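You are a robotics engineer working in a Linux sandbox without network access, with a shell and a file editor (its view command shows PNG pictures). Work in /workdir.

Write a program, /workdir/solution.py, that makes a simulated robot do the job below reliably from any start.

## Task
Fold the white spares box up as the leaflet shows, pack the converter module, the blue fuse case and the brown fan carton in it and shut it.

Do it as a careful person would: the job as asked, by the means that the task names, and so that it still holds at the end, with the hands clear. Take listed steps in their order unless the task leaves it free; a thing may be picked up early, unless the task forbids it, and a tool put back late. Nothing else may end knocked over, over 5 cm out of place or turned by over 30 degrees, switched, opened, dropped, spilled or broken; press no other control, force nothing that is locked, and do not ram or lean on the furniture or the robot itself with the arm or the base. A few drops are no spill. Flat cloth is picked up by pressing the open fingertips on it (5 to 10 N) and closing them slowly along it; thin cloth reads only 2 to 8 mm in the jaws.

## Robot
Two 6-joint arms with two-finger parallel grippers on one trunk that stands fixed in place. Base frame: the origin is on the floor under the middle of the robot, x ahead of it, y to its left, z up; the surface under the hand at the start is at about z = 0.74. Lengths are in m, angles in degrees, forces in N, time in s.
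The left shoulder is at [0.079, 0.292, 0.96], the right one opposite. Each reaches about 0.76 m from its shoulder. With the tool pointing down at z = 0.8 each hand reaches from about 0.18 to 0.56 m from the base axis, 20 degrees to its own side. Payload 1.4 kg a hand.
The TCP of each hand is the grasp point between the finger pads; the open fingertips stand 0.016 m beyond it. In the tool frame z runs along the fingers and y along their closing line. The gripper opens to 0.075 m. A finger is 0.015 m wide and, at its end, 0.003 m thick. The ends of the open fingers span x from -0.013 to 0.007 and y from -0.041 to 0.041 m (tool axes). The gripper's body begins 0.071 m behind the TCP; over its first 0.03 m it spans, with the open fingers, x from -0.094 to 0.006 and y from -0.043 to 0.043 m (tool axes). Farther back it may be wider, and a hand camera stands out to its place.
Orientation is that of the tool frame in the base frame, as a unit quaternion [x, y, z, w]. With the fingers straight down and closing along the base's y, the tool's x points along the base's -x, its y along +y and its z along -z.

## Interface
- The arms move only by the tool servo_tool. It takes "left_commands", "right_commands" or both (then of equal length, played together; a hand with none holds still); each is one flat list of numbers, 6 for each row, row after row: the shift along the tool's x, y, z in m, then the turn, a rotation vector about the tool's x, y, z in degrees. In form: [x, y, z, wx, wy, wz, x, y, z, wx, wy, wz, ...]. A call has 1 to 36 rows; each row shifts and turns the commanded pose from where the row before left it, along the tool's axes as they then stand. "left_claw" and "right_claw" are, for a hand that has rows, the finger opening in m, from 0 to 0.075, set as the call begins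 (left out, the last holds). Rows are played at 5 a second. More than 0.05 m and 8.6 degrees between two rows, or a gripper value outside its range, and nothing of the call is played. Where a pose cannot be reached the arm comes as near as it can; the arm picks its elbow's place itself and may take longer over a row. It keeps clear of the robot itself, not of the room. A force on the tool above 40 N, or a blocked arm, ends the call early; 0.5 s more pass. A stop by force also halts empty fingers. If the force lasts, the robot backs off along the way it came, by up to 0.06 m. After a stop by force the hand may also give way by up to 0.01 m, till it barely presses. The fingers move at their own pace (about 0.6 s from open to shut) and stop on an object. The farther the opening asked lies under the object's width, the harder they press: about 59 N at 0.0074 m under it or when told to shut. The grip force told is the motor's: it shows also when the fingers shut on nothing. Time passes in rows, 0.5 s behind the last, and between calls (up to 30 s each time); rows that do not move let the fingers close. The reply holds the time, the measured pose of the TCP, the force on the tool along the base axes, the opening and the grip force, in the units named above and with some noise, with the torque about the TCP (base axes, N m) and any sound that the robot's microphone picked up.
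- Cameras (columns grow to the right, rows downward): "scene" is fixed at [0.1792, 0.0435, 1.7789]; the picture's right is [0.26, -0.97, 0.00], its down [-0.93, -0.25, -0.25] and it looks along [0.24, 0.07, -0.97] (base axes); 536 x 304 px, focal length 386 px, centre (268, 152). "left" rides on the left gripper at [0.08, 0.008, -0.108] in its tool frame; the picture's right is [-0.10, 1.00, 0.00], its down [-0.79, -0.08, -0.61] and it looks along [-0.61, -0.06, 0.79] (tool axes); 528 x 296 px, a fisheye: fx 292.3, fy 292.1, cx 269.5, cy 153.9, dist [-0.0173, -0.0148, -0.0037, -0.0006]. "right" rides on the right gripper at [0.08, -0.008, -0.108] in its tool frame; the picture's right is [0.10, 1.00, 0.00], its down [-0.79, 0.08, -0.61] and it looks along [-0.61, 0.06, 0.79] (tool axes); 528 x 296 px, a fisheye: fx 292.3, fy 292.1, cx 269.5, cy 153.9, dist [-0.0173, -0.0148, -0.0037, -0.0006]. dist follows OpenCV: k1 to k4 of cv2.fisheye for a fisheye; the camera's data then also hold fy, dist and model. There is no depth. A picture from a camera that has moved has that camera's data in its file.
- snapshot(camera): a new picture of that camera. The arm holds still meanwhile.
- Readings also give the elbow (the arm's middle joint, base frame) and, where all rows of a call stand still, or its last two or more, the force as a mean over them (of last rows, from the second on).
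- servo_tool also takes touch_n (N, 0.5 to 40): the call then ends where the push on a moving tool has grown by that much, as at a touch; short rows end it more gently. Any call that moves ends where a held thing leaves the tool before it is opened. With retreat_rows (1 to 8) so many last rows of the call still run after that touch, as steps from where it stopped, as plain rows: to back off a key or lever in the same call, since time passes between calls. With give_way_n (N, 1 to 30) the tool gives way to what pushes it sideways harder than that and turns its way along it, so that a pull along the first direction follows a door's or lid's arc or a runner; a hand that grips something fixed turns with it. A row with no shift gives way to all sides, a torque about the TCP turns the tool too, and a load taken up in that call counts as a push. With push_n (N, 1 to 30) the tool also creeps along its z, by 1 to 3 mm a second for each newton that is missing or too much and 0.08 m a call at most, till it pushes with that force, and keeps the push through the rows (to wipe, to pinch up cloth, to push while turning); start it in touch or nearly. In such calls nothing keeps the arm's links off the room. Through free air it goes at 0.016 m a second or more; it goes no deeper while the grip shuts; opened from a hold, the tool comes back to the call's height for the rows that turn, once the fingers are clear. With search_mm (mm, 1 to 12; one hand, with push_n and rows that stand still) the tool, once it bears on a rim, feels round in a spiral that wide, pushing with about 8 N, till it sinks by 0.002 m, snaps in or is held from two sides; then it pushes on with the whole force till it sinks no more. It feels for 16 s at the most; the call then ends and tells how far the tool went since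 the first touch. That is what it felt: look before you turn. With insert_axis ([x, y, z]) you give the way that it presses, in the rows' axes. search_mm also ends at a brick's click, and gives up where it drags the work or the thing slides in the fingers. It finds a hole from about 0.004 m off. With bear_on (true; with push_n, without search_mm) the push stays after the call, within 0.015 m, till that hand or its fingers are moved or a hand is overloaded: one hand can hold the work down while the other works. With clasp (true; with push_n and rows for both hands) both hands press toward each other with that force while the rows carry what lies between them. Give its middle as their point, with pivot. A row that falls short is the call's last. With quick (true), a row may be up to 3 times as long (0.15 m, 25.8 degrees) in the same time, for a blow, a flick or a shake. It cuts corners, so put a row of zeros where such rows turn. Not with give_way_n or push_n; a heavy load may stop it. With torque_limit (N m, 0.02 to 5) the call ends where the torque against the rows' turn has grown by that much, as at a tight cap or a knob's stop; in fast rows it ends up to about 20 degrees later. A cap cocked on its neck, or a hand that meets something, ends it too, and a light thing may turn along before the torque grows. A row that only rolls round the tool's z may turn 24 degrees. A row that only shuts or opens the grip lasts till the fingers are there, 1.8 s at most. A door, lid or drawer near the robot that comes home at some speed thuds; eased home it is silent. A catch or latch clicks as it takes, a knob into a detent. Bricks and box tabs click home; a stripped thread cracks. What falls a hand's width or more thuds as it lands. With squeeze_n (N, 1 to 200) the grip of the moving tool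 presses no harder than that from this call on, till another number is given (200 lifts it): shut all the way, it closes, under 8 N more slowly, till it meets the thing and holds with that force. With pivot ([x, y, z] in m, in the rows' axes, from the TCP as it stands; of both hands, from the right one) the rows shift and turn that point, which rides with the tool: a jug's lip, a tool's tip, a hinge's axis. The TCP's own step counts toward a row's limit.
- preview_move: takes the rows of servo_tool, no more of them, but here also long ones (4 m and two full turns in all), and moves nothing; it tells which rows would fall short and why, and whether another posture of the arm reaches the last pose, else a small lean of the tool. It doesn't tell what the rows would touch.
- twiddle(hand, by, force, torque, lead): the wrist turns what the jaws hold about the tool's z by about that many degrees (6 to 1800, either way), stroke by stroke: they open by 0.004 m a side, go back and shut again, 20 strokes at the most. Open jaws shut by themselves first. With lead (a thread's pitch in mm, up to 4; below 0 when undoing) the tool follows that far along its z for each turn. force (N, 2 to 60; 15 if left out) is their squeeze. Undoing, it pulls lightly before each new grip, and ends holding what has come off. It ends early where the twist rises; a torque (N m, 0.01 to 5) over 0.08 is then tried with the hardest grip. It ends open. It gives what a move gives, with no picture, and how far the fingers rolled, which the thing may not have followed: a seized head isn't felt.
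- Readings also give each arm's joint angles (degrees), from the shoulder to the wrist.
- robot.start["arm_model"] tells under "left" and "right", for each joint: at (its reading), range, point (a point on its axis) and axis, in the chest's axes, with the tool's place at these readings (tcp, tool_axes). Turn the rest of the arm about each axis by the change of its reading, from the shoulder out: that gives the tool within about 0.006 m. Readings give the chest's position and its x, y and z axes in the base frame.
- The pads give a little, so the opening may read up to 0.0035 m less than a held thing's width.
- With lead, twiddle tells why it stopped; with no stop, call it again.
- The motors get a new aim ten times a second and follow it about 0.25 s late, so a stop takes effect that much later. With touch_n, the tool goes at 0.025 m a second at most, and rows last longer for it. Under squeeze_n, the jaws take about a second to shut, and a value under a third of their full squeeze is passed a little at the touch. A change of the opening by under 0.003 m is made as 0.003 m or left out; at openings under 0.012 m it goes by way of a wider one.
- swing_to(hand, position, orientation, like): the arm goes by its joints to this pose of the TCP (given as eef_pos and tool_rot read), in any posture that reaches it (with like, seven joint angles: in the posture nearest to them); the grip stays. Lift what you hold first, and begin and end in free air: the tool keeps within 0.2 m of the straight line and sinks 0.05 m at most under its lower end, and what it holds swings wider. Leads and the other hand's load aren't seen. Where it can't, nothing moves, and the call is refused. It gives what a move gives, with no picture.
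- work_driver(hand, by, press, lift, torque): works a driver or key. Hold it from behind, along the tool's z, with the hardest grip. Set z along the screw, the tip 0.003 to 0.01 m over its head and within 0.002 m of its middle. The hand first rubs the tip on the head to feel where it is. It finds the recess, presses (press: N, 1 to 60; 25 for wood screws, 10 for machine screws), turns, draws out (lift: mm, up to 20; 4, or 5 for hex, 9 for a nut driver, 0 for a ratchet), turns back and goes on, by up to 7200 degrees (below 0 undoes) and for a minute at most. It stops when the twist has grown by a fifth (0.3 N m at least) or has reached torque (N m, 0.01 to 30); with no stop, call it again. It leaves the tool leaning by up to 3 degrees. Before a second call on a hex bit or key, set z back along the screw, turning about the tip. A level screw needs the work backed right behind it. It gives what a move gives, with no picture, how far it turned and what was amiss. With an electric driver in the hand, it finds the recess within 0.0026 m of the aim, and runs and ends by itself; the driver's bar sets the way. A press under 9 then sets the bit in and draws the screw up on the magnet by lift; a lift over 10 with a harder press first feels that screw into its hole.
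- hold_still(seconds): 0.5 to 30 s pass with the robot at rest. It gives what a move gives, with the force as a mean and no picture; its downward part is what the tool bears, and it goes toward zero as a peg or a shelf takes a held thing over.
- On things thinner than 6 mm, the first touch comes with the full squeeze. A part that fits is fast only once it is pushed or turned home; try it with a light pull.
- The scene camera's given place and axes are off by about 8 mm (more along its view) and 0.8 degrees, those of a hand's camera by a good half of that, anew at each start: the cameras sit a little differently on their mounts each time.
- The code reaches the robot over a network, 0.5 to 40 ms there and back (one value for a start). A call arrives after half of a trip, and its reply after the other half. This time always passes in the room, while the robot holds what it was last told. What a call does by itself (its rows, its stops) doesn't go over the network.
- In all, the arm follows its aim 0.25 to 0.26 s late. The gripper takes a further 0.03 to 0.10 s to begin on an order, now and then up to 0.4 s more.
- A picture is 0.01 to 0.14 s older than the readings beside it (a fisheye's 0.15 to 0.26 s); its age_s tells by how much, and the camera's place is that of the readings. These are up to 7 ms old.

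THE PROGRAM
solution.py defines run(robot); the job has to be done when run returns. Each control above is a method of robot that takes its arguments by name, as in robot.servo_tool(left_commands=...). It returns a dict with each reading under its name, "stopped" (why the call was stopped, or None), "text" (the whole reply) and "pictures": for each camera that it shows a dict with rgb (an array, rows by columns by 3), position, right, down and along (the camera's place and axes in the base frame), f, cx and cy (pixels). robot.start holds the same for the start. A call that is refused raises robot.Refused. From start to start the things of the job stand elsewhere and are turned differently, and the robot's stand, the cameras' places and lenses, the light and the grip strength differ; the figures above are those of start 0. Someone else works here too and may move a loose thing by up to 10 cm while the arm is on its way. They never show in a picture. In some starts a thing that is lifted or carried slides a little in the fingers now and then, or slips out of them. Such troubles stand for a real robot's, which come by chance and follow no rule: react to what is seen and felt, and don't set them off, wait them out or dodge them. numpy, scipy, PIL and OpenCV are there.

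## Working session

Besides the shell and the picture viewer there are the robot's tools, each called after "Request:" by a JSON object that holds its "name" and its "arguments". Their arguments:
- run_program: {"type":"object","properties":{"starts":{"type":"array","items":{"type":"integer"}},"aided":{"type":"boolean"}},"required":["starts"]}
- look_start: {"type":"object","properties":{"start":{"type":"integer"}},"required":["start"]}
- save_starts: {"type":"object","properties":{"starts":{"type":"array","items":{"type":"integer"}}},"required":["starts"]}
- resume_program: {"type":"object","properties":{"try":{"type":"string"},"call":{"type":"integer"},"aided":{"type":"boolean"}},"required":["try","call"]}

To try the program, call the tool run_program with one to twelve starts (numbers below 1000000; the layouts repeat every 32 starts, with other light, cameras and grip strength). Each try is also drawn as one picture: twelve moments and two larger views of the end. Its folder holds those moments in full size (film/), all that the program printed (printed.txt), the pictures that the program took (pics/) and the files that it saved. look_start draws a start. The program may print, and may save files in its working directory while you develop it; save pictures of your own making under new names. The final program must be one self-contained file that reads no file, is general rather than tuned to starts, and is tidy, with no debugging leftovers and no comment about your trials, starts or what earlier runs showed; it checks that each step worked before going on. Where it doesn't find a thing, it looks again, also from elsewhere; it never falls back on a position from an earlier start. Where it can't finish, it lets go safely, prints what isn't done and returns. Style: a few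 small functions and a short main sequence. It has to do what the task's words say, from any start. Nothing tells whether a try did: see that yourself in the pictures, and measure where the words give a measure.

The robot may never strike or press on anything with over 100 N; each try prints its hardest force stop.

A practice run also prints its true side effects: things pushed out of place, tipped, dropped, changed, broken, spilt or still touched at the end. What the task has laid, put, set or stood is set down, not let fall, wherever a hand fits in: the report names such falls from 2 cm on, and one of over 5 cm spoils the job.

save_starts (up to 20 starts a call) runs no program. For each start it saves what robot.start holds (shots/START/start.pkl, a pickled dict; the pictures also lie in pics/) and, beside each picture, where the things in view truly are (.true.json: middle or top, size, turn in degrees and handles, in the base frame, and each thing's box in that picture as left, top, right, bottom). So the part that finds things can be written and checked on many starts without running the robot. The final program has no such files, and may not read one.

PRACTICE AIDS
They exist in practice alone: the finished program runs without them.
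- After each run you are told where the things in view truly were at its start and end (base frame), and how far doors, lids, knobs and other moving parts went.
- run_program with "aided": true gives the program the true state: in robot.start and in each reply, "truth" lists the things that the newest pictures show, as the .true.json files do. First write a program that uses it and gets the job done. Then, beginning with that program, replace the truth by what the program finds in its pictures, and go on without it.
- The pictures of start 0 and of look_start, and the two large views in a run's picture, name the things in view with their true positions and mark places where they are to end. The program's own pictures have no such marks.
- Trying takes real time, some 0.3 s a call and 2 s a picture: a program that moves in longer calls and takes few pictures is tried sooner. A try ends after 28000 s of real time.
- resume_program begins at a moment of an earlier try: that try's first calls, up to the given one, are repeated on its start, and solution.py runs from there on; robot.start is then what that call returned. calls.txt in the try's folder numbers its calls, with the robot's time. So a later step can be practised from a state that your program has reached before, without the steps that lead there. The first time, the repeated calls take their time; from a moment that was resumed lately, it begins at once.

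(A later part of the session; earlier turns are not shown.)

```bash
cd /workdir; cat src/d_rig.py src/e_move.py src/f_fold.py
```

```text
# ---------------------------------------------------------------- the robot and what it knows

REACHES = (16, 11, 7, 4, 2.5)   # how far edges are sought in the rounds of a fit, in pixels


class Rig:
    """Both hands, and the box as it was last seen."""

    def __init__(self, robot):
        self.robot, self.readings = robot, robot.start
        self.left, self.right = self.hands = [Hand(self, name, robot.start) for name in ('left', 'right')]
        self.frame, self.angles = on_table(430, 190), dict.fromkeys(NAMES[1:], 0.0)
        self.parts, self.table, self.picture = spare_parts(), None, None
        self.clicks = 0   # heard so far
        self.loose = []   # panels whose angles are too uncertain to find the box by

    def call(self, tool, **arguments):
        reply = getattr(self.robot, tool)(**arguments)
        if 'clock' in reply:
            self.readings = reply
        self.clicks += reply.get('heard', '').count('click')
        return reply

    def act(self, tool, **arguments):
        """Move or wait; tells whether that ran to its end.

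        A stop takes the push off both hands: a hand that holds the box down takes it up again.
        """
        reply = self.call(tool, **arguments)
        if not reply['stopped'] and not any('out of reach' in key for key in reply):
            return True
        held = [(hand, hand.command) for hand in self.hands if hand.holding]
        for hand in self.hands:
            hand.command, hand.holding, hand.adrift = hand.reading, False, True
        for hand, command in held:
            hand.holding = hand.play([command])
        return False

    def wait(self, seconds):
        return self.act('hold_still', seconds=seconds)

    def scene(self):
        return Picture(self.call('snapshot', camera='scene')['pictures']['scene'])

    def other(self, hand):
        return self.left if hand is self.right else self.right

    def hand_for(self, point):
        """The right hand, or the left for a point that is too far from it; the other makes room."""
        hand = self.right if self.right.distance(point) < max(620, self.left.distance(point) + 50) else self.left
        self.other(hand).park()
        return hand

    def height(self, point=None):
        """How high the box stands over the table, all of it or the part of it near a point."""
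        rim = carried(folded(self.angles), OWNER, RIM)
        if point is not None:
            rim = rim[np.linalg.norm((apply(self.frame, rim) - point)[:, :2], axis=1) < 130]
        return rim[:, 2].max(initial=45)

    def see(self, picture, creases=(), tilt=1.0):
        """Find the box in a picture, and the angles of creases (name, least, most) that were just worked."""
        unsure = self.loose + [k for name, _, _ in creases for k in branch(name)]
        level = on_table(*place_of(self.frame))
        fits = [fit_box(picture, level, self.angles, REACHES, unsure, tilt)]
        for reach, swing, step in ((30, 8, 5), (130, 28, 10)):
            frame = search_place(picture, level, self.angles, reach, swing, step, unsure)
            fits.append(fit_box(picture, frame, self.angles, REACHES, unsure, tilt))
            frame, angles, count, share = max(fits, key=lambda fit: fit[2] * fit[3])
            if count >= 70 and share >= 0.9:
                break
        for name, least, most in creases:
            angles[name] = search_angle(picture, frame, angles, name, least, most)
            if angles[name] is None:
                return False
        if creases:
            frame, angles, count, share = fit_box(picture, frame, angles, REACHES[-2:], self.loose, tilt)
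        if count < 55 or share < 0.76:
            return False
        self.frame, self.angles, self.picture = frame, angles, picture
        return True

    def inspect(self, hand, *creases, at=(0, 20, 0), sideways=False):
        """Find the box and the angles of creases from a place that shows it whole; from others if need be."""
        if not self.other(hand).holding:
            self.other(hand).park()
        views = [(0, 310), (-60, 340), (60, 340), (0, 420)]
        for around, distance in views[1:] + views[:1] if sideways else views:
            if hand.view(apply(self.frame, at), around, distance) and self.see(hand.photo(), creases):
                return self.frame
        raise Trouble('the box is not to be seen')

    def look(self, hand):
        """Find the box from where a hand is, or else from farther off; the hand keeps its place over the box."""
        stance, inspected = inv(self.frame) @ hand.pose, False
        for _ in range(3):
            if not self.see(hand.photo()) and not inspected:
                inspected = self.inspect(hand) is not None
            elif np.linalg.norm(self.frame[:3] @ stance[:, 3] - hand.pose[:3, 3]) < 30:
                break
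            hand.travel(self.frame @ stance)
        return self.frame


def find_blank(rig):
    """Find the flat blank anywhere in the scene picture; the picture is given back."""
    picture = rig.scene()
    frame = search_place(picture, on_table(430, 190), rig.angles, 224, 180, 16)
    frame = search_place(picture, frame, rig.angles, 20, 8, 5)
    picture.blank, _, count, _ = fit_box(picture, frame, rig.angles, (5, 3, 2))
    rig.frame = on_table(*place_of(picture.blank))
    return picture if count >= 130 else None


def align_camera(hand, pictures):
    """Shift the camera's mount so that the fingertips are expected where they show."""
    brightest = np.max([picture.rgb.max(axis=2) for picture in pictures], axis=0)
    lens = Picture(pictures[0].data, hand.mount)
    ends = []
    for column, row in lens.project(SEEN_TIPS).astype(int) - 32:
        patch = cv2.resize(brightest[row:row + 72, column:column + 64], None, fx=4, fy=4)
        dark, bright = np.percentile(patch, (3, 60))
        count, labels = cv2.connectedComponents((patch < dark + 0.45 * (bright - dark)).astype(np.uint8))
        rows, columns = np.nonzero(labels == 1 + np.bincount(labels[-1], minlength=count + 1)[1:].argmax())
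        end = np.array([columns[rows < rows.min() + 8].mean() + 0.5, rows.min()])
        ends.append(end / 4 - 0.5 + (column, row))
    shift = least_squares(lambda v: (lens.project(SEEN_TIPS + v) - ends).ravel(), np.zeros(3)).x
    hand.mount = pose(-shift) @ hand.mount


def calibrate(rig, hand, doubt):
    """Find an arm's joint offsets from pictures of the flat blank, whose place is known to within doubt."""
    def misfit(v):
        box = on_table(*known + v[6:])
        errors = [to_vector(inv(box @ camera @ inv(hand.mount)) @ hand.arm.forward(joints + v[:6]))
                  for joints, camera in views]
        return np.r_[np.ravel(errors * np.array([1, 1, 1, 3, 3, 3])) / 2, v[:6] / 3, v[6:] / doubt]

    def solve():
        v = least_squares(misfit, np.r_[hand.offsets, 0, 0, 0], loss='soft_l1').x
        hand.offsets, rig.frame = v[:6], on_table(*known + v[6:])

    known, views, pictures = place_of(rig.frame), [], []
    for around, distance in ((0, 360), (60, 270), (-60, 270), (0, 240), (30, 330), (-30, 330), (0, 420)):
        target = rig.frame[:3, 3] - rot(Z, hand.radial(rig.frame[:3, 3])) @ X * 50
        if len(views) < 4 and hand.view(target, around, distance):
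            picture = hand.photo()
            if rig.see(picture, tilt=1.5 if views else 5.0):
                pictures.append(picture)
                views.append((hand.joints - hand.offsets, inv(rig.frame) @ picture.camera))
                solve()
    if len(views) < 3:
        raise Trouble(f'the {hand.name} camera does not find the blank')
    hand.white = np.median([picture.white for picture in pictures], axis=0)
    align_camera(hand, pictures)
    solve()
    for picture, (_, camera) in zip(pictures, views):
        picture.camera = rig.frame @ camera
    return pictures


PART_SPOTS = np.array([(380, -90, TABLE), (580, -90, TABLE), (580, -270, TABLE), (360, -280, TABLE)])


def survey(rig):
    """Find the blank, the table's bounds and the parts, and learn how the arms truly stand."""
    for hand in rig.hands:
        hand.park()
    scene = find_blank(rig) or find_blank(rig)
    pictures = calibrate(rig, rig.left, (15, 15, 1))
    rig.left.park()
    pictures += calibrate(rig, rig.right, (6, 6, 0.6))
    if scene:
        scene.camera = rig.frame @ inv(scene.blank) @ scene.camera
        pictures.append(scene)
    for spot in PART_SPOTS:
        if rig.right.view(spot):
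            pictures.append(rig.right.photo())
            for part in rig.parts:
                if part.pose is None:
                    part.find(pictures[-1], spot, 260)
    rig.right.park()
    rig.table = Table(pictures, rig.frame)


# ---------------------------------------------------------------- sliding the box about

STANCES = [(camera, lean) for lean in (0, 20, -20, 35, -32, 45, 55, 62) for camera in (180, 90, -90, -135, 135)]

# Edges to turn the box by: the crease that has to be flat, a point of the edge, the way to push.
TURNING_EDGES = [(name, np.array([sx * x, y, 0]), np.array([sx * way[0], way[1], 0]))
                 for sx, s in ((1, '+'), (-1, '-'))
                 for name, x, y, way in (('inner', 97, -167, -X), ('flap', 88, 305, -X),
                                         ('wing' + s, 143, 230, -X), ('side' + s, 125, -139, Y))]
MASS_CENTRE, GYRATION = 50 * Y, 140.0   # of the blank


def stroke(hand, start, end, press, stances=STANCES):
    """Press the shut fingers on a point and draw them along to another; tells whether the arm reaches that far."""
    def way(stance):
        camera, lean = stance
        return [tip_at(p, pointing(outward + camera, lean, outward)) for p in np.linspace(start, end, 4)]

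    outward = hand.radial((start + end) / 2)
    stance = hand.choose(stances, way)
    if stance is None:
        return False
    first, *rest = way(stance)
    hand.travel(raised(first, 50), gap=0)
    hand.settle(raised(first, 12), within=4)
    hand.go(first, press=press, step=5)
    hand.go(*rest, press=press, step=12)
    lead = np.zeros(3)
    for _ in range(3):
        lag = (end - apply(hand.pose, FINGERTIP)) * (1, 1, 0)
        if 4 < np.linalg.norm(lag) < 45:
            lead += 0.8 * lag
            hand.go(pose(lead) @ rest[-1], press=press, step=12)
    hand.lift(60, gap=0)
    return True


def crowding(rig, places, margin=10):
    """How much the box, at these places (x, y, yaw), would crowd the leaflet, the parts and the table's edge."""
    outline = carried(folded(rig.angles), OWNER, RIM)[::3]
    parts = [part.pose[:3, 3] for part in rig.parts if part.pose is not None]
    total = 0.0
    for place in places:
        rim = apply(on_table(*place), outline)
        total += 5 * max(0, rim[:, 0].max() + margin - rig.table.far)
        total += 5 * max(0, rig.table.edge + 25 + margin - rim[:, 0].mean())
        total += sum(max(0, 45 + margin - np.linalg.norm(rim - part, axis=1).min()) for part in parts)
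    return total


def pushes(rig, frame, turn):
    """The strokes on an edge that begin a turn of the box, each with the pose it leaves; the freest first."""
    found = []
    for name, point, way in TURNING_EDGES:
        lever = np.cross(point - MASS_CENTRE, way)[2]
        after = frame @ turn_about(MASS_CENTRE + np.cross(Z, way) * GYRATION ** 2 / lever, Z, np.clip(turn, -25, 25))
        start, end = apply(frame, point - 20 * way), apply(after, point - 3 * way)
        if lever * turn > 0 and rig.angles[name] < 4 and rig.table.bears(start) and rig.table.bears(end):
            found.append((crowding(rig, [place_of(after)], 35) - abs(lever) / 10, start, end, after))
    return [push[1:] for push in sorted(found, key=lambda push: push[0])]


def plan_turn(rig, here, goal):
    """The freest spot at which to turn the box on its way to a goal, and by how much."""
    def cost(plan):
        spot, turn = plan
        route = np.array([here, [*spot, here[2]], [*spot, here[2] + turn], [*goal[:2], here[2] + turn]])
        length = np.abs(np.diff(route, axis=0)).sum() + 2000 * (not pushes(rig, on_table(*route[1]), turn))
        return crowding(rig, np.linspace(route[:-1], route[1:], 5).reshape(-1, 3), 30) + length

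    least = wrap(goal[2] - here[2])
    spots = [here[:2], *itertools.product(np.arange(max(310, rig.table.edge + 70), 470, 30), (190, 240, 290))]
    return min(itertools.product(spots, (least, least - 360 * np.sign(least))), key=cost)


def turn_box(rig, turn):
    """Push on an edge far from the box's middle, so that it turns; tells whether one was in reach."""
    for start, end, after in pushes(rig, rig.frame, turn):
        if stroke(rig.left, start, end, 3.5, STANCES[:20]):
            rig.frame = after
            return True
    return False


def slide_box(rig, spot):
    """Press a finger on the floor and draw the box to a spot."""
    move = np.r_[spot - rig.frame[:2, 3], 0]
    start = rig.frame[:3, 3] + CARD * Z + X * np.clip(420 - rig.frame[0, 3] - move[0] / 2, -45, 45)
    if not stroke(rig.left, start, start + move, 5, STANCES[:15]):
        raise Trouble('the box is out of reach')
    rig.frame = pose(move) @ rig.frame


def shift_box(rig, x, y, slack=1.0):
    """Bring the box to a place, its lid to the left; a little short of it or askew if the leaflet is near."""
    places = [np.array([x - back, y, yaw]) for back in (0, 8, 16, 30, 50) for yaw in (0, 5, 9)]
    goal = min(places, key=lambda place: crowding(rig, [place]) + x - place[0] + place[2] / 2)
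    for _ in range(24):
        here = place_of(rig.frame)
        if abs(wrap(goal[2] - here[2])) > 4 * slack:
            spot, turn = plan_turn(rig, here, goal)
            if np.hypot(*(here[:2] - spot)) > 25 or not turn_box(rig, turn):
                slide_box(rig, np.array(spot))
        elif abs(goal[0] - here[0]) > 10 * slack or abs(goal[1] - here[1]) > 15 * slack:
            slide_box(rig, goal[:2])
        else:
            return
        rig.inspect(rig.left)
    raise Trouble("the box doesn't slide to where it can be worked")


# ---------------------------------------------------------------- moving the parts

FAR_SPOT = np.array([640, 130, TABLE])


def look_for(rig, part):
    """Find a part from near by; if it isn't where it was, search the table and the box for it."""
    def found(spot, around, distance, reach):
        hand = rig.hand_for(spot)
        beyond = spot + rot(Z, hand.radial(spot) + around) @ X * 40
        return hand.view(beyond, around, distance) and part.find(hand.photo(), spot, reach)

    last = [] if part.pose is None else [part.pose[:3, 3]]
    for around, spot in itertools.product((0, 50, -50), [*last, *PART_SPOTS, rig.frame[:3, 3], FAR_SPOT]):
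        if found(spot, around, 290, 260):
            if np.linalg.norm(part.pose[:3, 3] - spot) < 25 or found(part.pose[:3, 3], around, 270, 50):
                return
    raise Trouble(f'the {part.name} is not to be found')


def free_spot(rig, part, nearest, farthest):
    """A place near a part that is in easy reach, out of the box's way and apart from the other parts."""
    cells, here = grid(Table.XS, Table.YS, TABLE), part.pose[:3, 3]
    reach = rig.right.distance(cells)
    score = 3 * np.minimum(rig.table.inland, 55) - np.linalg.norm(cells - here, axis=2) / 8
    for other in rig.parts:
        if other is not part and other.pose is not None:
            apart = np.linalg.norm(np.linspace(here, cells, 6)[1:] - other.pose[:3, 3], axis=3)
            score += np.minimum(apart.min(axis=0), 85) + np.minimum(apart[-1], 110)
    score[(reach > farthest) | (reach < nearest) | (cells[..., 0] < 290) | (cells[..., 1] > -120)] = -np.inf
    return cells.reshape(-1, 3)[score.argmax()]


def drag(rig, part, spot):
    """Press a finger on a part and draw it to a spot, or as far that way as the arm can."""
    here = part.pose[:3, 3]
    hand, ahead = rig.hand_for(here), unit(spot - here)
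    finger = part.size[2] * Z + ahead * (7 if hand.distance(here) < 600 else -3)
    for end in (spot, (here + spot) / 2, here + 40 * ahead):
        if stroke(hand, here + finger, end + finger, 5):
            part.pose = pose(end - here) @ part.pose
            return
    raise Trouble(f'the {part.name} is out of reach')


def gather_parts(rig):
    """Draw the parts that are in the box's way or too far off to free spots."""
    def astray(part):
        return part.pose[1, 3] > -95 or rig.right.distance(part.pose[:3, 3]) > 535

    for part in rig.parts:
        if part.pose is None:
            look_for(rig, part)
    for _ in range(9):
        strays = [part for part in rig.parts if astray(part)]
        if not strays:
            return rig.right.park()
        part = min(strays, key=lambda p: p.pose[0, 3] + 2 * p.pose[1, 3])
        look_for(rig, part)
        if astray(part):
            drag(rig, part, free_spot(rig, part, 320, 505))
            look_for(rig, part)
    raise Trouble("the parts can't be cleared out of the box's way")


def make_room(rig):
    rig.inspect(rig.left)
    shift_box(rig, max(380, rig.table.edge + 45), 250)
    gather_parts(rig)
    rig.inspect(rig.left)


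# ---------------------------------------------------------------- sides, wings and flap

# Where each crease is worked: a point on it, the bearings of its panel and of the camera, the panel's length.
CREASES = {'side+': ((101.5, 0), 0, 90, 53.5), 'side-': ((-101.5, 0), 180, 90, 53.5),
           'wing+': ((97, 225), 0, 90, 45), 'wing-': ((-97, 225), 180, 90, 45),
           'flap': ((0, 287.5), 90, 180, 46.7)}


def section(hand, origin, outward, camera, way, leans=(0, 10, -10), finger='inner'):
    """The section across a crease in which the hand gets through some way points most easily."""
    cuts = [Section(hand, origin, outward, camera + turn, lean, finger) for turn in (0, 180) for lean in leans]
    cut = hand.choose(cuts, lambda c: [c.pose(*point) for point in way])
    if cut is None:
        raise Trouble(f'the {hand.name} hand does not reach the crease')
    return cut


def straddle(cut, inward, height, tilt=0):
    """Bring the open fingers down on both sides of a panel whose edge stands that high."""
    cut.settle((inward, height + 13, OPEN, tilt), gap=OPEN)
    if height > 8:
        cut.follow((inward, 10, OPEN, tilt), step=16)


def ratchet(cut, length, angle, squeeze, seconds):
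    """Raise a panel a little: hold its crease down with one finger, catch its edge with the other, and tilt."""
    edge = length * cos(angle) + 1.5 * sin(angle)
    inward, tilt = min(68 - edge, 22), -4.5 if angle < 6 else 0
    gap = inward + edge - 1
    straddle(cut, inward, length * sin(angle), tilt)
    cut.go((inward, 3, OPEN, tilt, 3), step=5)
    cut.go((inward - 2, 3, gap, tilt, 3), gap=gap, still=1)
    cut.go((inward + 2, 3, gap, tilt, 22))
    cut.go((inward + 2, 3, gap - 3, tilt, 22), gap=0, squeeze=squeeze, still=4)
    gap = max(cut.hand.gap, 17)
    cut.go((inward - 6, 3, gap - 6, 18, 22), (inward - 12, 3, gap - 14, 36, 22), turn=5, still=2)
    if cut.hand.gap > 2:
        cut.hand.rig.wait(seconds)
    gap = min(cut.hand.gap + 10, OPEN)
    cut.go((inward - 12, 3, gap, 36, 9), gap=gap, still=1)
    cut.go((inward - 12, 3, OPEN, 25, 5), gap=OPEN, still=1)
    cut.go((inward - 12, 3, OPEN, 0, 2), (inward - 10, 60, OPEN, 0))


def overfold(cut, length, angle, flat):
    """Close the fingers on a half raised panel till it lies far over, so that it springs back to about upright."""
    inward = min(52 if flat else 46, 70 - length * cos(angle) - 1.5 * sin(angle))
    press = 15 if flat else 22
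    closing = [(inward + 8, 5), (inward + 6, 17), (inward + 2, 28), (40, 28), (34, 28), (29, 27)]
    closing += [(27, 18), (26, 12)] if flat else [(25.5, 26)]
    straddle(cut, inward, length * sin(angle))
    cut.go((inward + 3, 3, OPEN, 0, 3), step=5)
    cut.go((inward + 5, 3, OPEN, 3, press))
    for gap, tilt in closing:
        cut.go((inward + 5, 3, gap, tilt, press), gap=gap, squeeze=200 if gap > 28 else 12, still=1)
    cut.hand.rig.wait(30)
    for gap, tilt in [(29, 25)] * flat + [(36, 28), (50, 28), (62, 19), (OPEN, 5)]:
        cut.go((inward, 3, gap, tilt, 0.6 * press), gap=gap)
    cut.go((inward, 3, OPEN, 0), (inward, 70, OPEN, 0))


def fold_up(rig, name, least, x, y):
    """With the box at a place, fold a side, a wing or the flap until it stays at that angle or more."""
    origin, outward, camera, length = CREASES[name]
    above, slack = (25, 85, OPEN, 0), 1.0
    for _ in range(14):
        angle = rig.angles[name]
        if angle >= least:
            return
        shift_box(rig, x, y, slack)
        cut = section(rig.left, origin, outward, camera, [above, (18, 3, OPEN, -5), (6, 3, 45, 36), (50, 3, 30, 28)])
        cut.hover(*above)
        if angle < 50:
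            ratchet(cut, length, angle, 10 if 6 <= angle <= 30 else 15, 20)
        else:
            overfold(cut, length, angle, least > 85)
        cut.review((30, 120, OPEN, 0), (name, max(0, angle - 15), min(angle + 50, 110)))
        slack = 1.8
    raise Trouble(f"the box's {name} doesn't stay up")


def fold_sides(rig):
    fold_up(rig, 'side+', 80, max(380, rig.table.edge + 45), 250)
    fold_up(rig, 'side-', 80, max(420, rig.table.edge + 115), 250)


def crease_lid(rig):
    fold_up(rig, 'wing+', 90, max(385, rig.table.edge + 45), 50)
    fold_up(rig, 'wing-', 90, max(415, rig.table.edge + 90), 50)
    fold_up(rig, 'flap', 78, max(415, rig.table.edge + 90), 50)


# ---------------------------------------------------------------- the ears

def fold_ear(rig, sx, sy):
    """Pinch an ear and twist it far inward, so that it springs back to lie across the box."""
    def at(angle, up=33, out=0):
        along = np.array([-sx * sin(angle), sy * cos(angle), 0])
        normal = np.array([sx * cos(angle), sy * sin(angle), 0])
        side = pose([101.5 * sx, 0, CARD / 2], rot(sx * Y, 6 * min(1, angle / 69)))
        point = np.array([0, 78.2 * sy, up]) + 44 * along + out * normal
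        return rig.frame @ side @ tip_at(point, pointing(bearing(sx * along)))

    hand, name = rig.left, ('front' if sy < 0 else 'back') + ' ear' + ('+' if sx > 0 else '-')
    for _ in range(4):
        start = rig.angles[name]
        if start >= 78:
            return
        aside = 12 * cos(start)
        hand.travel(at(start, 85, aside), 55)
        rig.look(hand)
        hand.settle(at(start, out=aside), step=15)
        hand.go(at(start), gap=0, still=4)
        hand.go(*map(at, np.linspace(start, 142, 25)[1:]))
        rig.wait(30)
        hand.go(*map(at, (127, 112, 95, 88)))
        hand.go(at(88), gap=30, still=2)
        hand.go(at(88, 95), still=2)
        if not rig.see(hand.photo(), [(name, 0, 100)]):
            rig.inspect(hand, (name, 0, 100))
    raise Trouble(f"the box's {name} doesn't stay in")


def hold_down(rig, spot, lean, toward, camera, press):
    """Hold the box with the right hand; the bearings count from the way out from its shoulder."""
    outward = rig.right.radial(apply(rig.frame, [*spot, 0])) - place_of(rig.frame)[2]
    rig.right.press_on(tip_at([*spot, CARD], pointing(outward + camera, lean, outward + toward)), press)


def fold_ears(rig):
    shift_box(rig, max(400, rig.table.edge + 80), 270)
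    rig.left.park()
    hold_down(rig, (0, -172), 30, 0, 90, 10)
    for corner in ((1, 1), (1, -1), (-1, 1)):
        fold_ear(rig, *corner)
    rig.right.lift(80)
    hold_down(rig, (55, -175), 42, 40, 220, 10)
    fold_ear(rig, -1, -1)
    rig.right.lift(80)
    rig.right.park()
    rig.inspect(rig.left)
```

```bash
cd /workdir; cat src/g_front.py src/h_pack.py src/z_main.py; cat dev/wrap.py
```

```text
# ---------------------------------------------------------------- the front wall and its roll

WEDGE = -58   # the tilt of the tool that gets one finger under a low panel


FRONT_CREASE, TOP_CREASE = (0, CARD / 2), (-53, CARD / 2)   # as (inward, up) from the front crease, lying flat


def lift_inner_edge(rig):
    """Crease the inner wall a little, so that a finger gets under its edge."""
    cut = Section(rig.left, (-10, -134.5), -90, 180, 20)
    for _ in range(3):
        cut.hover(25, 90, OPEN, 0)
        ratchet(cut, 58.8, 0, 13, 1)
        cut.review((25, 110, OPEN, 0), ('inner', 0, 30))
        if rig.angles['inner'] >= 5:
            return
    raise Trouble("the inner wall's edge doesn't come off the table")


def hold_floor(rig):
    rig.left.press_on(tip_at([-10, 35, CARD], pointing(180, 15, -90)), 22)


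def wedge_under(cut):
    """Slide the outer finger under the inner wall's raised edge."""
    cut.hover(-128, 70, OPEN, WEDGE)
    cut.settle((-128, 12, OPEN, WEDGE))
    cut.follow((-120, 4, OPEN, WEDGE), (-102, 3, OPEN, WEDGE), step=5)


def draw_out(cut, *way):
    """Stop pushing and back the hand away from the front panel."""
    cut.hand.trim = np.zeros(6)
    cut.go(*[(inward, up, cut.hand.gap, WEDGE) for inward, up in way])


def crease_front(rig, cut):
    """Lift the whole front panel, so that its wall stays a little off the table."""
    hold_floor(rig)
    wedge_under(cut)
    cut.swing(FRONT_CREASE, 92, 68, OPEN, WEDGE)
    rig.wait(10)
    draw_out(cut, (-70, 60), (-135, 55), (-190, 80))
    rig.angles.update(front=32.0, top=9.0, inner=5.0)


def crease_top(rig, cut):
    """With the front wall held flat, turn the rest far over; unless that crease is the softer, the roll jams."""
    rig.left.press_on(tip_at([-20, -117, CARD], pointing(180, 36, -90)), 22)
    rig.angles.update(front=0.0)
    wedge_under(cut)
    cut.follow((-90, 5, 50, WEDGE))
    cut.swing(TOP_CREASE, 36, 104, 32, WEDGE)
    rig.wait(30)
    draw_out(cut, (-60, 36), (-85, 25), (-135, 55), (-190, 80))
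    rig.left.lift(70)
    rig.angles.update(front=10.0, top=58.0, inner=5.0)


def raise_front(cut):
    """Push the front wall upright with the outer finger; it springs back to stand at a slant."""
    cut.hand.travel(cut.pose(-150, 60, OPEN, WEDGE))
    cut.settle((-85, 12, OPEN, WEDGE))
    cut.follow((-62, 5, OPEN, WEDGE), (-45, 7, OPEN, WEDGE))
    cut.swing(FRONT_CREASE, 42, 85, OPEN, WEDGE)
    cut.hand.rig.wait(20)
    draw_out(cut, (-30, 48), (-90, 50))


def roll_over(cut):
    """Draw the inner wall over the ears and down with the inner finger; the outer one joins in at the end."""
    cut.settle((-38, 83, OPEN, -15))
    cut.follow((-12, 83, OPEN, -15), (10, 82, OPEN, -15), (25, 78, OPEN, -15), (29, 68, OPEN, -15),
               (31, 56, 66, -13), again=1)
    cut.follow((31, 44, 54, -12), (28, 34, 44, -10), (22, 25, 34, -8), (15, 18, 24, -3), again=2)


def pinch_home(cut):
    """Pinch the two walls together low down, so that the tabs come over their slots."""
    hand = cut.hand
    hand.trim = np.zeros(6)
    cut.go((11, 16, 15, 0, 6), gap=15, still=2)
    cut.go((8.4, 16, 10, 0, 6), gap=0, squeeze=30, still=5)
    pinched = hand.pose
    for press in (12, 19, 19, 19):
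        hand.go(pinched, press=press)
        hand.rig.wait(12)
        if press > 12 and hand.gap < 11:
            break
    hand.go(pinched, still=2)
    hand.go(pinched, gap=36, still=3)
    hand.lift(90)


def front_stands(rig):
    """Whether the front wall has stayed up: no card shows over the table just outside it."""
    before = dict(rig.angles, front=50.0, top=56.0, inner=30.0)
    rig.angles.update({name: LOCKED for name in NAMES if name.startswith(('front', 'top', 'inner', 'side'))})
    rig.inspect(rig.left, at=(0, -70, 0))
    pixels = rig.picture.project(apply(rig.frame, grid(np.arange(-80, 81, 4), [-98, -102, -106], 48)))
    kinds = map_coordinates(rig.picture.kinds(1.0), [pixels[..., 1], pixels[..., 0]], order=0)
    if kinds[rig.picture.shows(pixels)].sum() < 0:
        rig.loose = branch('front ear+') + branch('front ear-')
        return True
    rig.angles, rig.loose = before, branch('front')
    return False


def press_roll(rig):
    """Press the top of the rolled wall with both open fingers; tells whether both tabs have clicked."""
    for y in (-77, -74.5, -79.5):
        if rig.clicks < 2 or y == -77:
            rig.left.press_on(tip_at([0, y, 57], pointing(90, 3)), 22, OPEN, tip_at([0, -55, 160], pointing(90, -12)))
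            rig.wait(12)
            rig.left.lift(70, still=2)
    return rig.clicks >= 2


def fold_front(rig):
    shift_box(rig, max(400, rig.table.edge + 80), 176)
    lift_inner_edge(rig)
    cut = Section(rig.right, (-10, -81.5), -90, 180, 20, 'outer')
    crease_front(rig, cut)
    crease_top(rig, cut)
    roll_front(rig)


def roll_front(rig):
    standing, rig.loose = False, branch('front')
    for _ in range(4):
        hold_floor(rig)
        rig.right.travel(rig.frame @ tip_at([-10, -130, 165], pointing(180, 15, 110)), OPEN)
        rig.look(rig.right)
        outer, inner = (Section(rig.right, (-10, -81.5), -90, 180, 20, finger) for finger in ('outer', 'inner'))
        if standing:
            inner.settle((26, 70, 46, 0), gap=46)
            inner.follow((26, 16, 46, 0), (15, 16, 24, 0))
        else:
            rig.clicks = 0
            raise_front(outer)
            roll_over(inner)
        pinch_home(inner)
        standing = front_stands(rig)
        if standing and press_roll(rig):
            break
    if not front_stands(rig):
        raise Trouble("the front wall's tabs don't catch")


# ---------------------------------------------------------------- packing

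SLOTS = [((42, 32), 180), ((-42, 32), 180), ((0, -28), 270)]   # each part's place, and the camera's bearing there
OVER_WALL = 76   # how far a part is lifted to clear the walls


def side_grip(camera, lean):
    """The tool's pose, from the middle of a part's underside, that grips it across the camera's bearing."""
    return tip_at([0, 0, 6], pointing(camera, lean), (6.5 * np.sign(lean), 0, TIP))


def holds(hand, part):
    return hand.laden and hand.gap < part.size[1] + 5


def pick_up(rig, part, leans):
    """Grip a part with one of these leans of the tool and lift it a little; gives the lean."""
    hand = rig.right
    options = list(itertools.product(range(0, 360, part.symmetry), leans))
    for _ in range(6):
        look_for(rig, part)
        seen = part.pose
        option = hand.choose(options, lambda o: [raised(seen @ side_grip(*o), z) for z in (0, 75)])
        if not option:
            drag(rig, part, free_spot(rig, part, 390, 450))
            continue
        hand.travel(raised(seen @ side_grip(*option), 75), OPEN, over=100)
        if part.find(hand.photo(), seen[:3, 3], 20) and np.abs(to_vector(inv(seen) @ part.pose)).max() < 15:
            grip = part.pose @ side_grip(*option)
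            hand.settle(raised(grip, 22), gap=part.size[1] + 20)
            hand.go(grip, step=8)
            hand.go(grip, gap=0, squeeze=25, still=6)
            hand.go(raised(grip, 30), step=12)
            if holds(hand, part):
                return option[1]
            hand.lift(50, gap=OPEN)
    raise Trouble(f"the {part.name} can't be picked up")


def put_in(rig, part, grip):
    """Carry a part over the front wall and set it down; tells whether it stayed in the fingers all the way."""
    hand = rig.right
    hand.travel(raised(rig.frame @ grip, OVER_WALL), over=OVER_WALL + 22)
    if holds(hand, part):
        down = rig.look(hand) @ grip
        hand.settle(raised(down, OVER_WALL - 10))
        hand.settle(raised(down, 14), step=15)
        hand.go(down, press=2, step=5, still=1)
    held = holds(hand, part)
    hand.go(hand.pose, gap=hand.gap + 11, still=3)
    hand.lift(90 if held else 20, still=2)
    return held


def pack(rig, part, slot, camera):
    """Put a part in its place in the box."""
    def grip(lean):
        return pose([*slot, CARD]) @ side_grip(camera, lean)

    hand = rig.right
    for _ in range(4):
        leans = [lean for lean in (24, 14, 0, 29) if hand.ease([raised(rig.frame @ grip(lean), z) for z in (0, 90)]) > 1]
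        held = put_in(rig, part, grip(pick_up(rig, part, leans)))
        if held:
            part.pose = rig.frame @ pose([*slot, 0])
            look_for(rig, part)
            if np.abs((inv(rig.look(hand)) @ part.pose)[:2, 3] - slot).max() < 9:
                return
    raise Trouble(f"the {part.name} doesn't get to its place in the box")


def pack_parts(rig):
    for part, (slot, camera) in zip(rig.parts, SLOTS):
        pack(rig, part, slot, camera)


# ---------------------------------------------------------------- the lid

def raise_lid(rig):
    """Pinch the flap and swing the lid upright, while the other hand holds the floor down."""
    def at(angle, gap=3):
        tilt = 0.44 * angle
        return (-204 * cos(angle) + 20 * sin(tilt) + gap / 2 * cos(tilt),
                CARD / 2 + 204 * sin(angle) + 20 * cos(tilt) - gap / 2 * sin(tilt), gap, tilt)

    hold_down(rig, (0, -10), 20, 0, 90, 15)
    cut = section(rig.left, (0, 81.5), 90, 180, [at(angle) for angle in (0, 30, 60, 90)], (25, 35, 15))
    inward, up, *_ = at(0, 40)
    cut.hover(inward, 110, 40, 0)
    cut.settle(at(0, 40), step=15)
    cut.go(at(0), gap=0, still=3)
    cut.go(*map(at, np.linspace(0, 90, 13)[1:]), step=15)
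    rig.wait(25)
    cut.go(*map(at, (80, 71, 62)), step=15)
    cut.go(at(62, 50), gap=50, still=1)
    inward, up, *_ = at(62, 50)
    cut.go((inward + 25, up + 65, 50, 15))
    rig.angles.update(back=30.0, lid=18.0, flap=62.0)
    rig.left.park()
    rig.right.lift(110)
    look_at_lid(rig)


def look_at_lid(rig):
    rig.inspect(rig.right, ('back', 0, 95), ('lid', 0, 95), at=(0, 60, 50))


def swing_lid_over(pusher, backstop):
    """One hand pushes the lid over from behind while the other keeps the box from sliding."""
    pusher.hover(120, 270, OPEN, 10)
    pusher.go((290, 260, OPEN, 30))
    backstop.hover(-120, 110, 3, -45)
    pusher.hand.travel(pusher.pose(290, 170, OPEN, 45))
    backstop.go((-95, 35, 3, -45), gap=0)
    backstop.settle((-88, 35, 3, -45))
    backstop.go((-85, 35, 3, -45))
    pusher.settle((235, 115, OPEN, 45))
    pusher.follow(*[(y, z, OPEN, 45) for y, z in ((150, 110), (100, 110), (62, 100), (45, 90))], step=20)
    pusher.follow((34, 83, OPEN, 45), again=3)
    pusher.hand.rig.wait(10)
    backstop.go((-135, 45, 3, -40), (-150, 110, 3, -20))


def tuck_flap(cut):
    """With one finger on the lid, bend the flap under with the other and lower it behind the front wall."""
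    cut.go((-150, 175, OPEN, 0), gap=OPEN)
    cut.settle((-95, 165, OPEN, 0))
    cut.follow((-95, 120, OPEN, 0), step=15)
    cut.follow((-95, 98, OPEN, 0), again=3)
    cut.follow((-80, 97, 60, 0), (-70, 96, 50, -2), (-60, 95, 40, -3), step=5, again=3)
    cut.follow((-61, 82, 40, -8), (-64, 70, 41, -8), (-69, 63, 42, 2), again=4)


def press_lid(cut):
    """Let go of the flap and press the lid home."""
    cut.go((-27, 60, 54, 6, 5), gap=54, still=2)
    cut.hand.trim = np.zeros(6)
    cut.go((-27, 57, 54, 8, 12), step=4)
    cut.hand.rig.wait(30)


def sign_lies_level(rig):
    """Whether the last picture shows the lid's yellow warning sign where it is on a shut box."""
    cells = grid(np.arange(-90, 91), np.arange(-70, 71), 56)
    r, g, b = rig.picture.colours(rig.picture.project(apply(rig.frame, cells)))
    sign = cells[(b < 0.58 * g) & (g > 0.8 * r) & (g > 0.4)]
    return len(sign) > 250 and np.linalg.norm(np.median(sign, axis=0)[:2] - (-56, -37)) < 8


def lid_is_shut(rig):
    sprung = dict(rig.angles, back=60.0, lid=52.0, flap=70.0)
    for around in (0, -50, 50):
        rig.angles = dict(sprung)
        rig.left.park()
        if rig.right.view(apply(rig.frame, [0, 0, 50]), around):
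            rig.angles.update(back=LOCKED, lid=LOCKED, flap=LOCKED)
            if rig.see(rig.right.photo()) and sign_lies_level(rig):
                return True
    rig.angles = sprung
    look_at_lid(rig)
    return False


def shut_lid(rig):
    for _ in range(3):
        pusher, holder = Section(rig.left, (0, 0), -90, 180, 25, 'outer'), Section(rig.right, (0, 0), -90, 180, 20)
        swing_lid_over(pusher, holder)
        tuck_flap(Section(rig.right, (0, 0), -90, 180, 20, 'outer'))
        press_lid(holder)
        rig.left.trim = np.zeros(6)
        pusher.go((60, 100, OPEN, 45), (110, 170, OPEN, 45))
        rig.right.lift(110)
        if lid_is_shut(rig):
            return
    raise Trouble("the lid doesn't stay shut")


# ---------------------------------------------------------------- the job

def let_go(rig):
    """Set down what a hand carries, open the fingers and draw both hands back."""
    for hand in rig.hands:
        with contextlib.suppress(Trouble, rig.robot.Refused):
            if hand.laden and hand is rig.right:
                lower = apply(hand.pose, FINGERTIP)[2] - TABLE - 6
                hand.go(raised(hand.pose, -lower), press=2, step=8)
            hand.go(hand.pose, gap=min(hand.gap + 15, OPEN), still=3)
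            hand.lift(60)
            hand.park()


STEPS = [('finding the box and the parts', survey),
         ('making room', make_room),
         ('raising the sides', fold_sides),
         ('folding the ears in', fold_ears),
         ('rolling the front wall over', fold_front),
         ("creasing the lid's wings and flap", crease_lid),
         ('raising the lid', raise_lid),
         ('packing the parts', pack_parts),
         ('shutting the lid', shut_lid)]


def run(robot):
    rig = Rig(robot)
    for done, (_, step) in enumerate(STEPS):
        try:
            step(rig)
        except (Trouble, robot.Refused) as trouble:
            let_go(rig)
            print(f"Stopped: {trouble}. Not done: {', '.join(what for what, _ in STEPS[done:])}.")
            return
    for hand in rig.hands:
        hand.park()
    print('The box is folded, packed and shut.')
exec(open('/workdir/dev/lib.py').read())
import traceback
OUT=open('out.txt','w',buffering=1); _print=print
def print(*a): _print(*a,file=OUT)
TRUTH={}; LOG=[]; PICS=[]; N=[0]; FRESH=set(); T0=time.time(); VERB=[0]; CHEAT=[0]
def note(r):
    if r.get('truth') is not None: FRESH.clear()
    for t in r.get('truth') or []:
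        k=SHORT.get(t['name'],t['name']); TRUTH[k]=t; FRESH.add(k)
def tang(keys=None,fresh=True): return ' '.join('%s %.0f'%(k,t['now']) for k,t in TRUTH.items() if 'now' in t and (k in keys.split() if keys else abs(t['now'])>1.5) and (k in FRESH or not fresh))
_call=Rig.call
def call(self,tool,**kw):
    r=_call(self,tool,**kw); N[0]+=1; note(r)
    st=r.get('stopped') or ' '.join(k+str(v)[:150] for k,v in r.items() if 'out of reach' in k)
    if st: print(N[0],'STOP',st.split(';')[0][:200],[f.name+':%d'%f.lineno for f in traceback.extract_stack()[-5:-2]])
    if r.get('heard'): print(N[0],'HEARD',r['heard'])
    LOG.append(dict(n=N[0],tool=tool,kw={k:v for k,v in kw.items() if 'commands' not in k},r={k:v for k,v in r.items() if k not in('pictures','text','truth')},poses=[h.pose for h in self.hands],cmds=[h.command for h in self.hands],
        ang={k:t['now'] for k,t in TRUTH.items() if 'now' in t and k in FRESH},box=TRUTH.get('box'),frame=self.frame,by=[f.name for f in traceback.extract_stack()[-7:-1]]))
    if tool=='snapshot':
        c=kw['camera']; h={h.name:h for h in self.hands}.get(c)
        PICS.append(dict(n=N[0],cam=c,data=r['pictures'][c],camera=None if h is None else h.pose@h.mount,pose=None if h is None else h.pose,gap=h and h.gap,white=h and h.white,truth={k:TRUTH[k] for k in FRESH},frame=self.frame,angles=dict(self.angles)))
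    return r
Rig.call=call
_fit=fit_box; FITS=[]
def fit_box(*a,**k):
    r=_fit(*a,**k); FITS.append(r); return r
_see=Rig.see
def see(self,picture,creases=(),**k):
    FITS.clear(); ok=_see(self,picture,creases,**k); PICS[-1].update(ok=ok,creases=creases,loose=self.loose,fit=(self.frame,dict(self.angles)) if ok else FITS[-1]); e=''; bad=not ok
    if 'box' in FRESH:
        d=to_vector(inv(tframe(TRUTH['box']))@self.frame); e='e'+str(np.round(d[[0,1,2,5]]).astype(int))
        w=['%s %.0f/%.0f'%(ABB[n],a,TRUTH[ABB[n]]['now']) for n,a in self.angles.items() if ABB[n] in FRESH and (abs(a-TRUTH[ABB[n]]['now'])>9 or n in [c[0] for c in creases])]
        e+=' '+' '.join(w)
    else: e=' '.join('%s %.0f'%(ABB[c[0]],self.angles[c[0]]) for c in creases)
    if CHEAT[0] and ok:
        for n,a in list(self.angles.items()):
            if ABB[n] in FRESH and a!=0 and n not in('front','top','inner') and abs(a-TRUTH[ABB[n]]['now'])>7: self.angles[n]=TRUTH[ABB[n]]['now']; e+=' CHEAT '+ABB[n]; bad=True
    if bad or creases or VERB[0]: print(N[0],PICS[-1]['cam'][0],'see' if ok else 'MISS',[(f[2],round(float(f[3]),2)) for f in FITS[-(4 if bad else 1):]],np.round(place_of(self.frame)).astype(int),e)
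    return ok
Rig.see=see
def save(rig,tag):
    robot=rig.robot; rig.robot=None; rd=rig.readings; rig.readings=None
    st=dict(rig={k:v for k,v in rig.__dict__.items() if k not in('left','right','hands','parts','table','picture')},table=rig.table and rig.table.__dict__,parts=[p.pose for p in rig.parts],hands=[{k:v for k,v in h.__dict__.items() if k not in('rig','arm')} for h in rig.hands],arms=[h.arm.__dict__ for h in rig.hands],n=N[0],truth=TRUTH)
    pickle.dump(st,open('state_%d.pkl'%N[0],'wb')); rig.robot=robot; rig.readings=rd
    print('##',N[0],tag,'t=%.0f real %.0f'%(rd['clock'],time.time()-T0),tang(fresh=False))
def resumed(robot,*cands):
    for run,n in cands:
        L=pickle.load(open(glob.glob('/workdir/runs/%s*/log.pkl'%run)[0],'rb')); l=[l for l in L['log'] if l['n']==n][0]
        if 'clock' in l['r']: same=np.allclose(l['r']['left_eef_pos']+l['r']['right_eef_pos'],robot.start.get('left_eef_pos',[9]*3)+robot.start.get('right_eef_pos',[9]*3),atol=.0015)
        else:
            p=[p for p in L['pics'] if p['n']==n][0]; q=robot.start.get('pictures',{}).get(p['cam']); same=q is not None and np.allclose(p['data']['position'],q['position'],atol=.0015)
        if len(cands)==1 or same: print('resumed',run,n); return restore(robot,run,n)
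    raise Exception('no state')
def restore(robot,run,n):
    st=pickle.load(open(glob.glob('/workdir/runs/%s*/state_%d.pkl'%(run,n))[0],'rb')); rig=Rig.__new__(Rig); rig.loose=[]; rig.clicks=0; rig.__dict__.update(st['rig']); rig.robot=robot; rig.hands=[]
    rig.table=Table.__new__(Table); rig.table.__dict__.update(st['table']); rig.parts=spare_parts()
    for p,T in zip(rig.parts,st['parts']): p.pose=T
    for d,a in zip(st['hands'],st['arms']):
        h=Hand.__new__(Hand); h.__dict__.update(d); h.rig=rig; h.arm=Arm.__new__(Arm); h.arm.__dict__.update(a); rig.hands.append(h)
    rig.left,rig.right=rig.hands; N[0]=n; TRUTH.update(st['truth']); rig.readings=robot.start; note(robot.start)
    if 'clock' not in robot.start: rig.readings=[l['r'] for l in pickle.load(open(glob.glob('/workdir/runs/%s*/log.pkl'%run)[0],'rb'))['log'] if l['n']<=n and 'clock' in l['r']][-1]
    return rig
def dump():
    for p in PICS:
        p['data']=dict(p['data']); p['data']['rgb']=cv2.imencode('.png',p['data']['rgb'])[1]
    pickle.dump(dict(log=LOG,pics=PICS),open('log.pkl','wb'))
def parts(rig):
    o=[]
    for p in rig.parts:
        t=TRUTH.get(p.name); o.append('%s %s/%s'%(p.name.split()[0],None if p.pose is None else np.round(place_of(p.pose)),t and np.round([t['centre'][0]*1000,t['centre'][1]*1000,t['yaw']])))
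    print(*o)
_drag=drag
def drag(rig,part,spot): print(N[0],'drag',part.name,np.round(part.pose[:2,3]),spot[:2]); _drag(rig,part,spot)
_slide=slide_box
def slide_box(rig,spot): print(N[0],'slide',np.round(place_of(rig.frame)),np.round(spot)); _slide(rig,spot)
_turn=turn_box
def turn_box(rig,d): a=place_of(rig.frame); r=_turn(rig,d); print(N[0],'turn',np.round(a),round(d),r,np.round(place_of(rig.frame))); return r

def hook(name):
    f=globals()[name]
    def g(*a,**k):
        r=f(*a,**k); rig=a[0] if isinstance(a[0],Rig) else a[0].hand.rig; save(rig,name+('' if r is None else '=%s'%r)); return r
    globals()[name]=g
for name in('crease_top','raise_front','roll_over','pinch_home','press_roll','front_stands','swing_lid_over','tuck_flap','press_lid','lid_is_shut'): hook(name)
def steps(rig,first=0,last=99):
    for what,step in STEPS[first:last]:
        step(rig); save(rig,step.__name__)
        if step.__name__ in('survey','make_room','pack_parts'): parts(rig)
        if step.__name__=='survey': print('table',rig.table.edge,rig.table.far)
def run(robot):
    try: main(robot)
    except Trouble as t: print('TROUBLE',t)
    except Exception: print(traceback.format_exc())
    finally: dump()
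```

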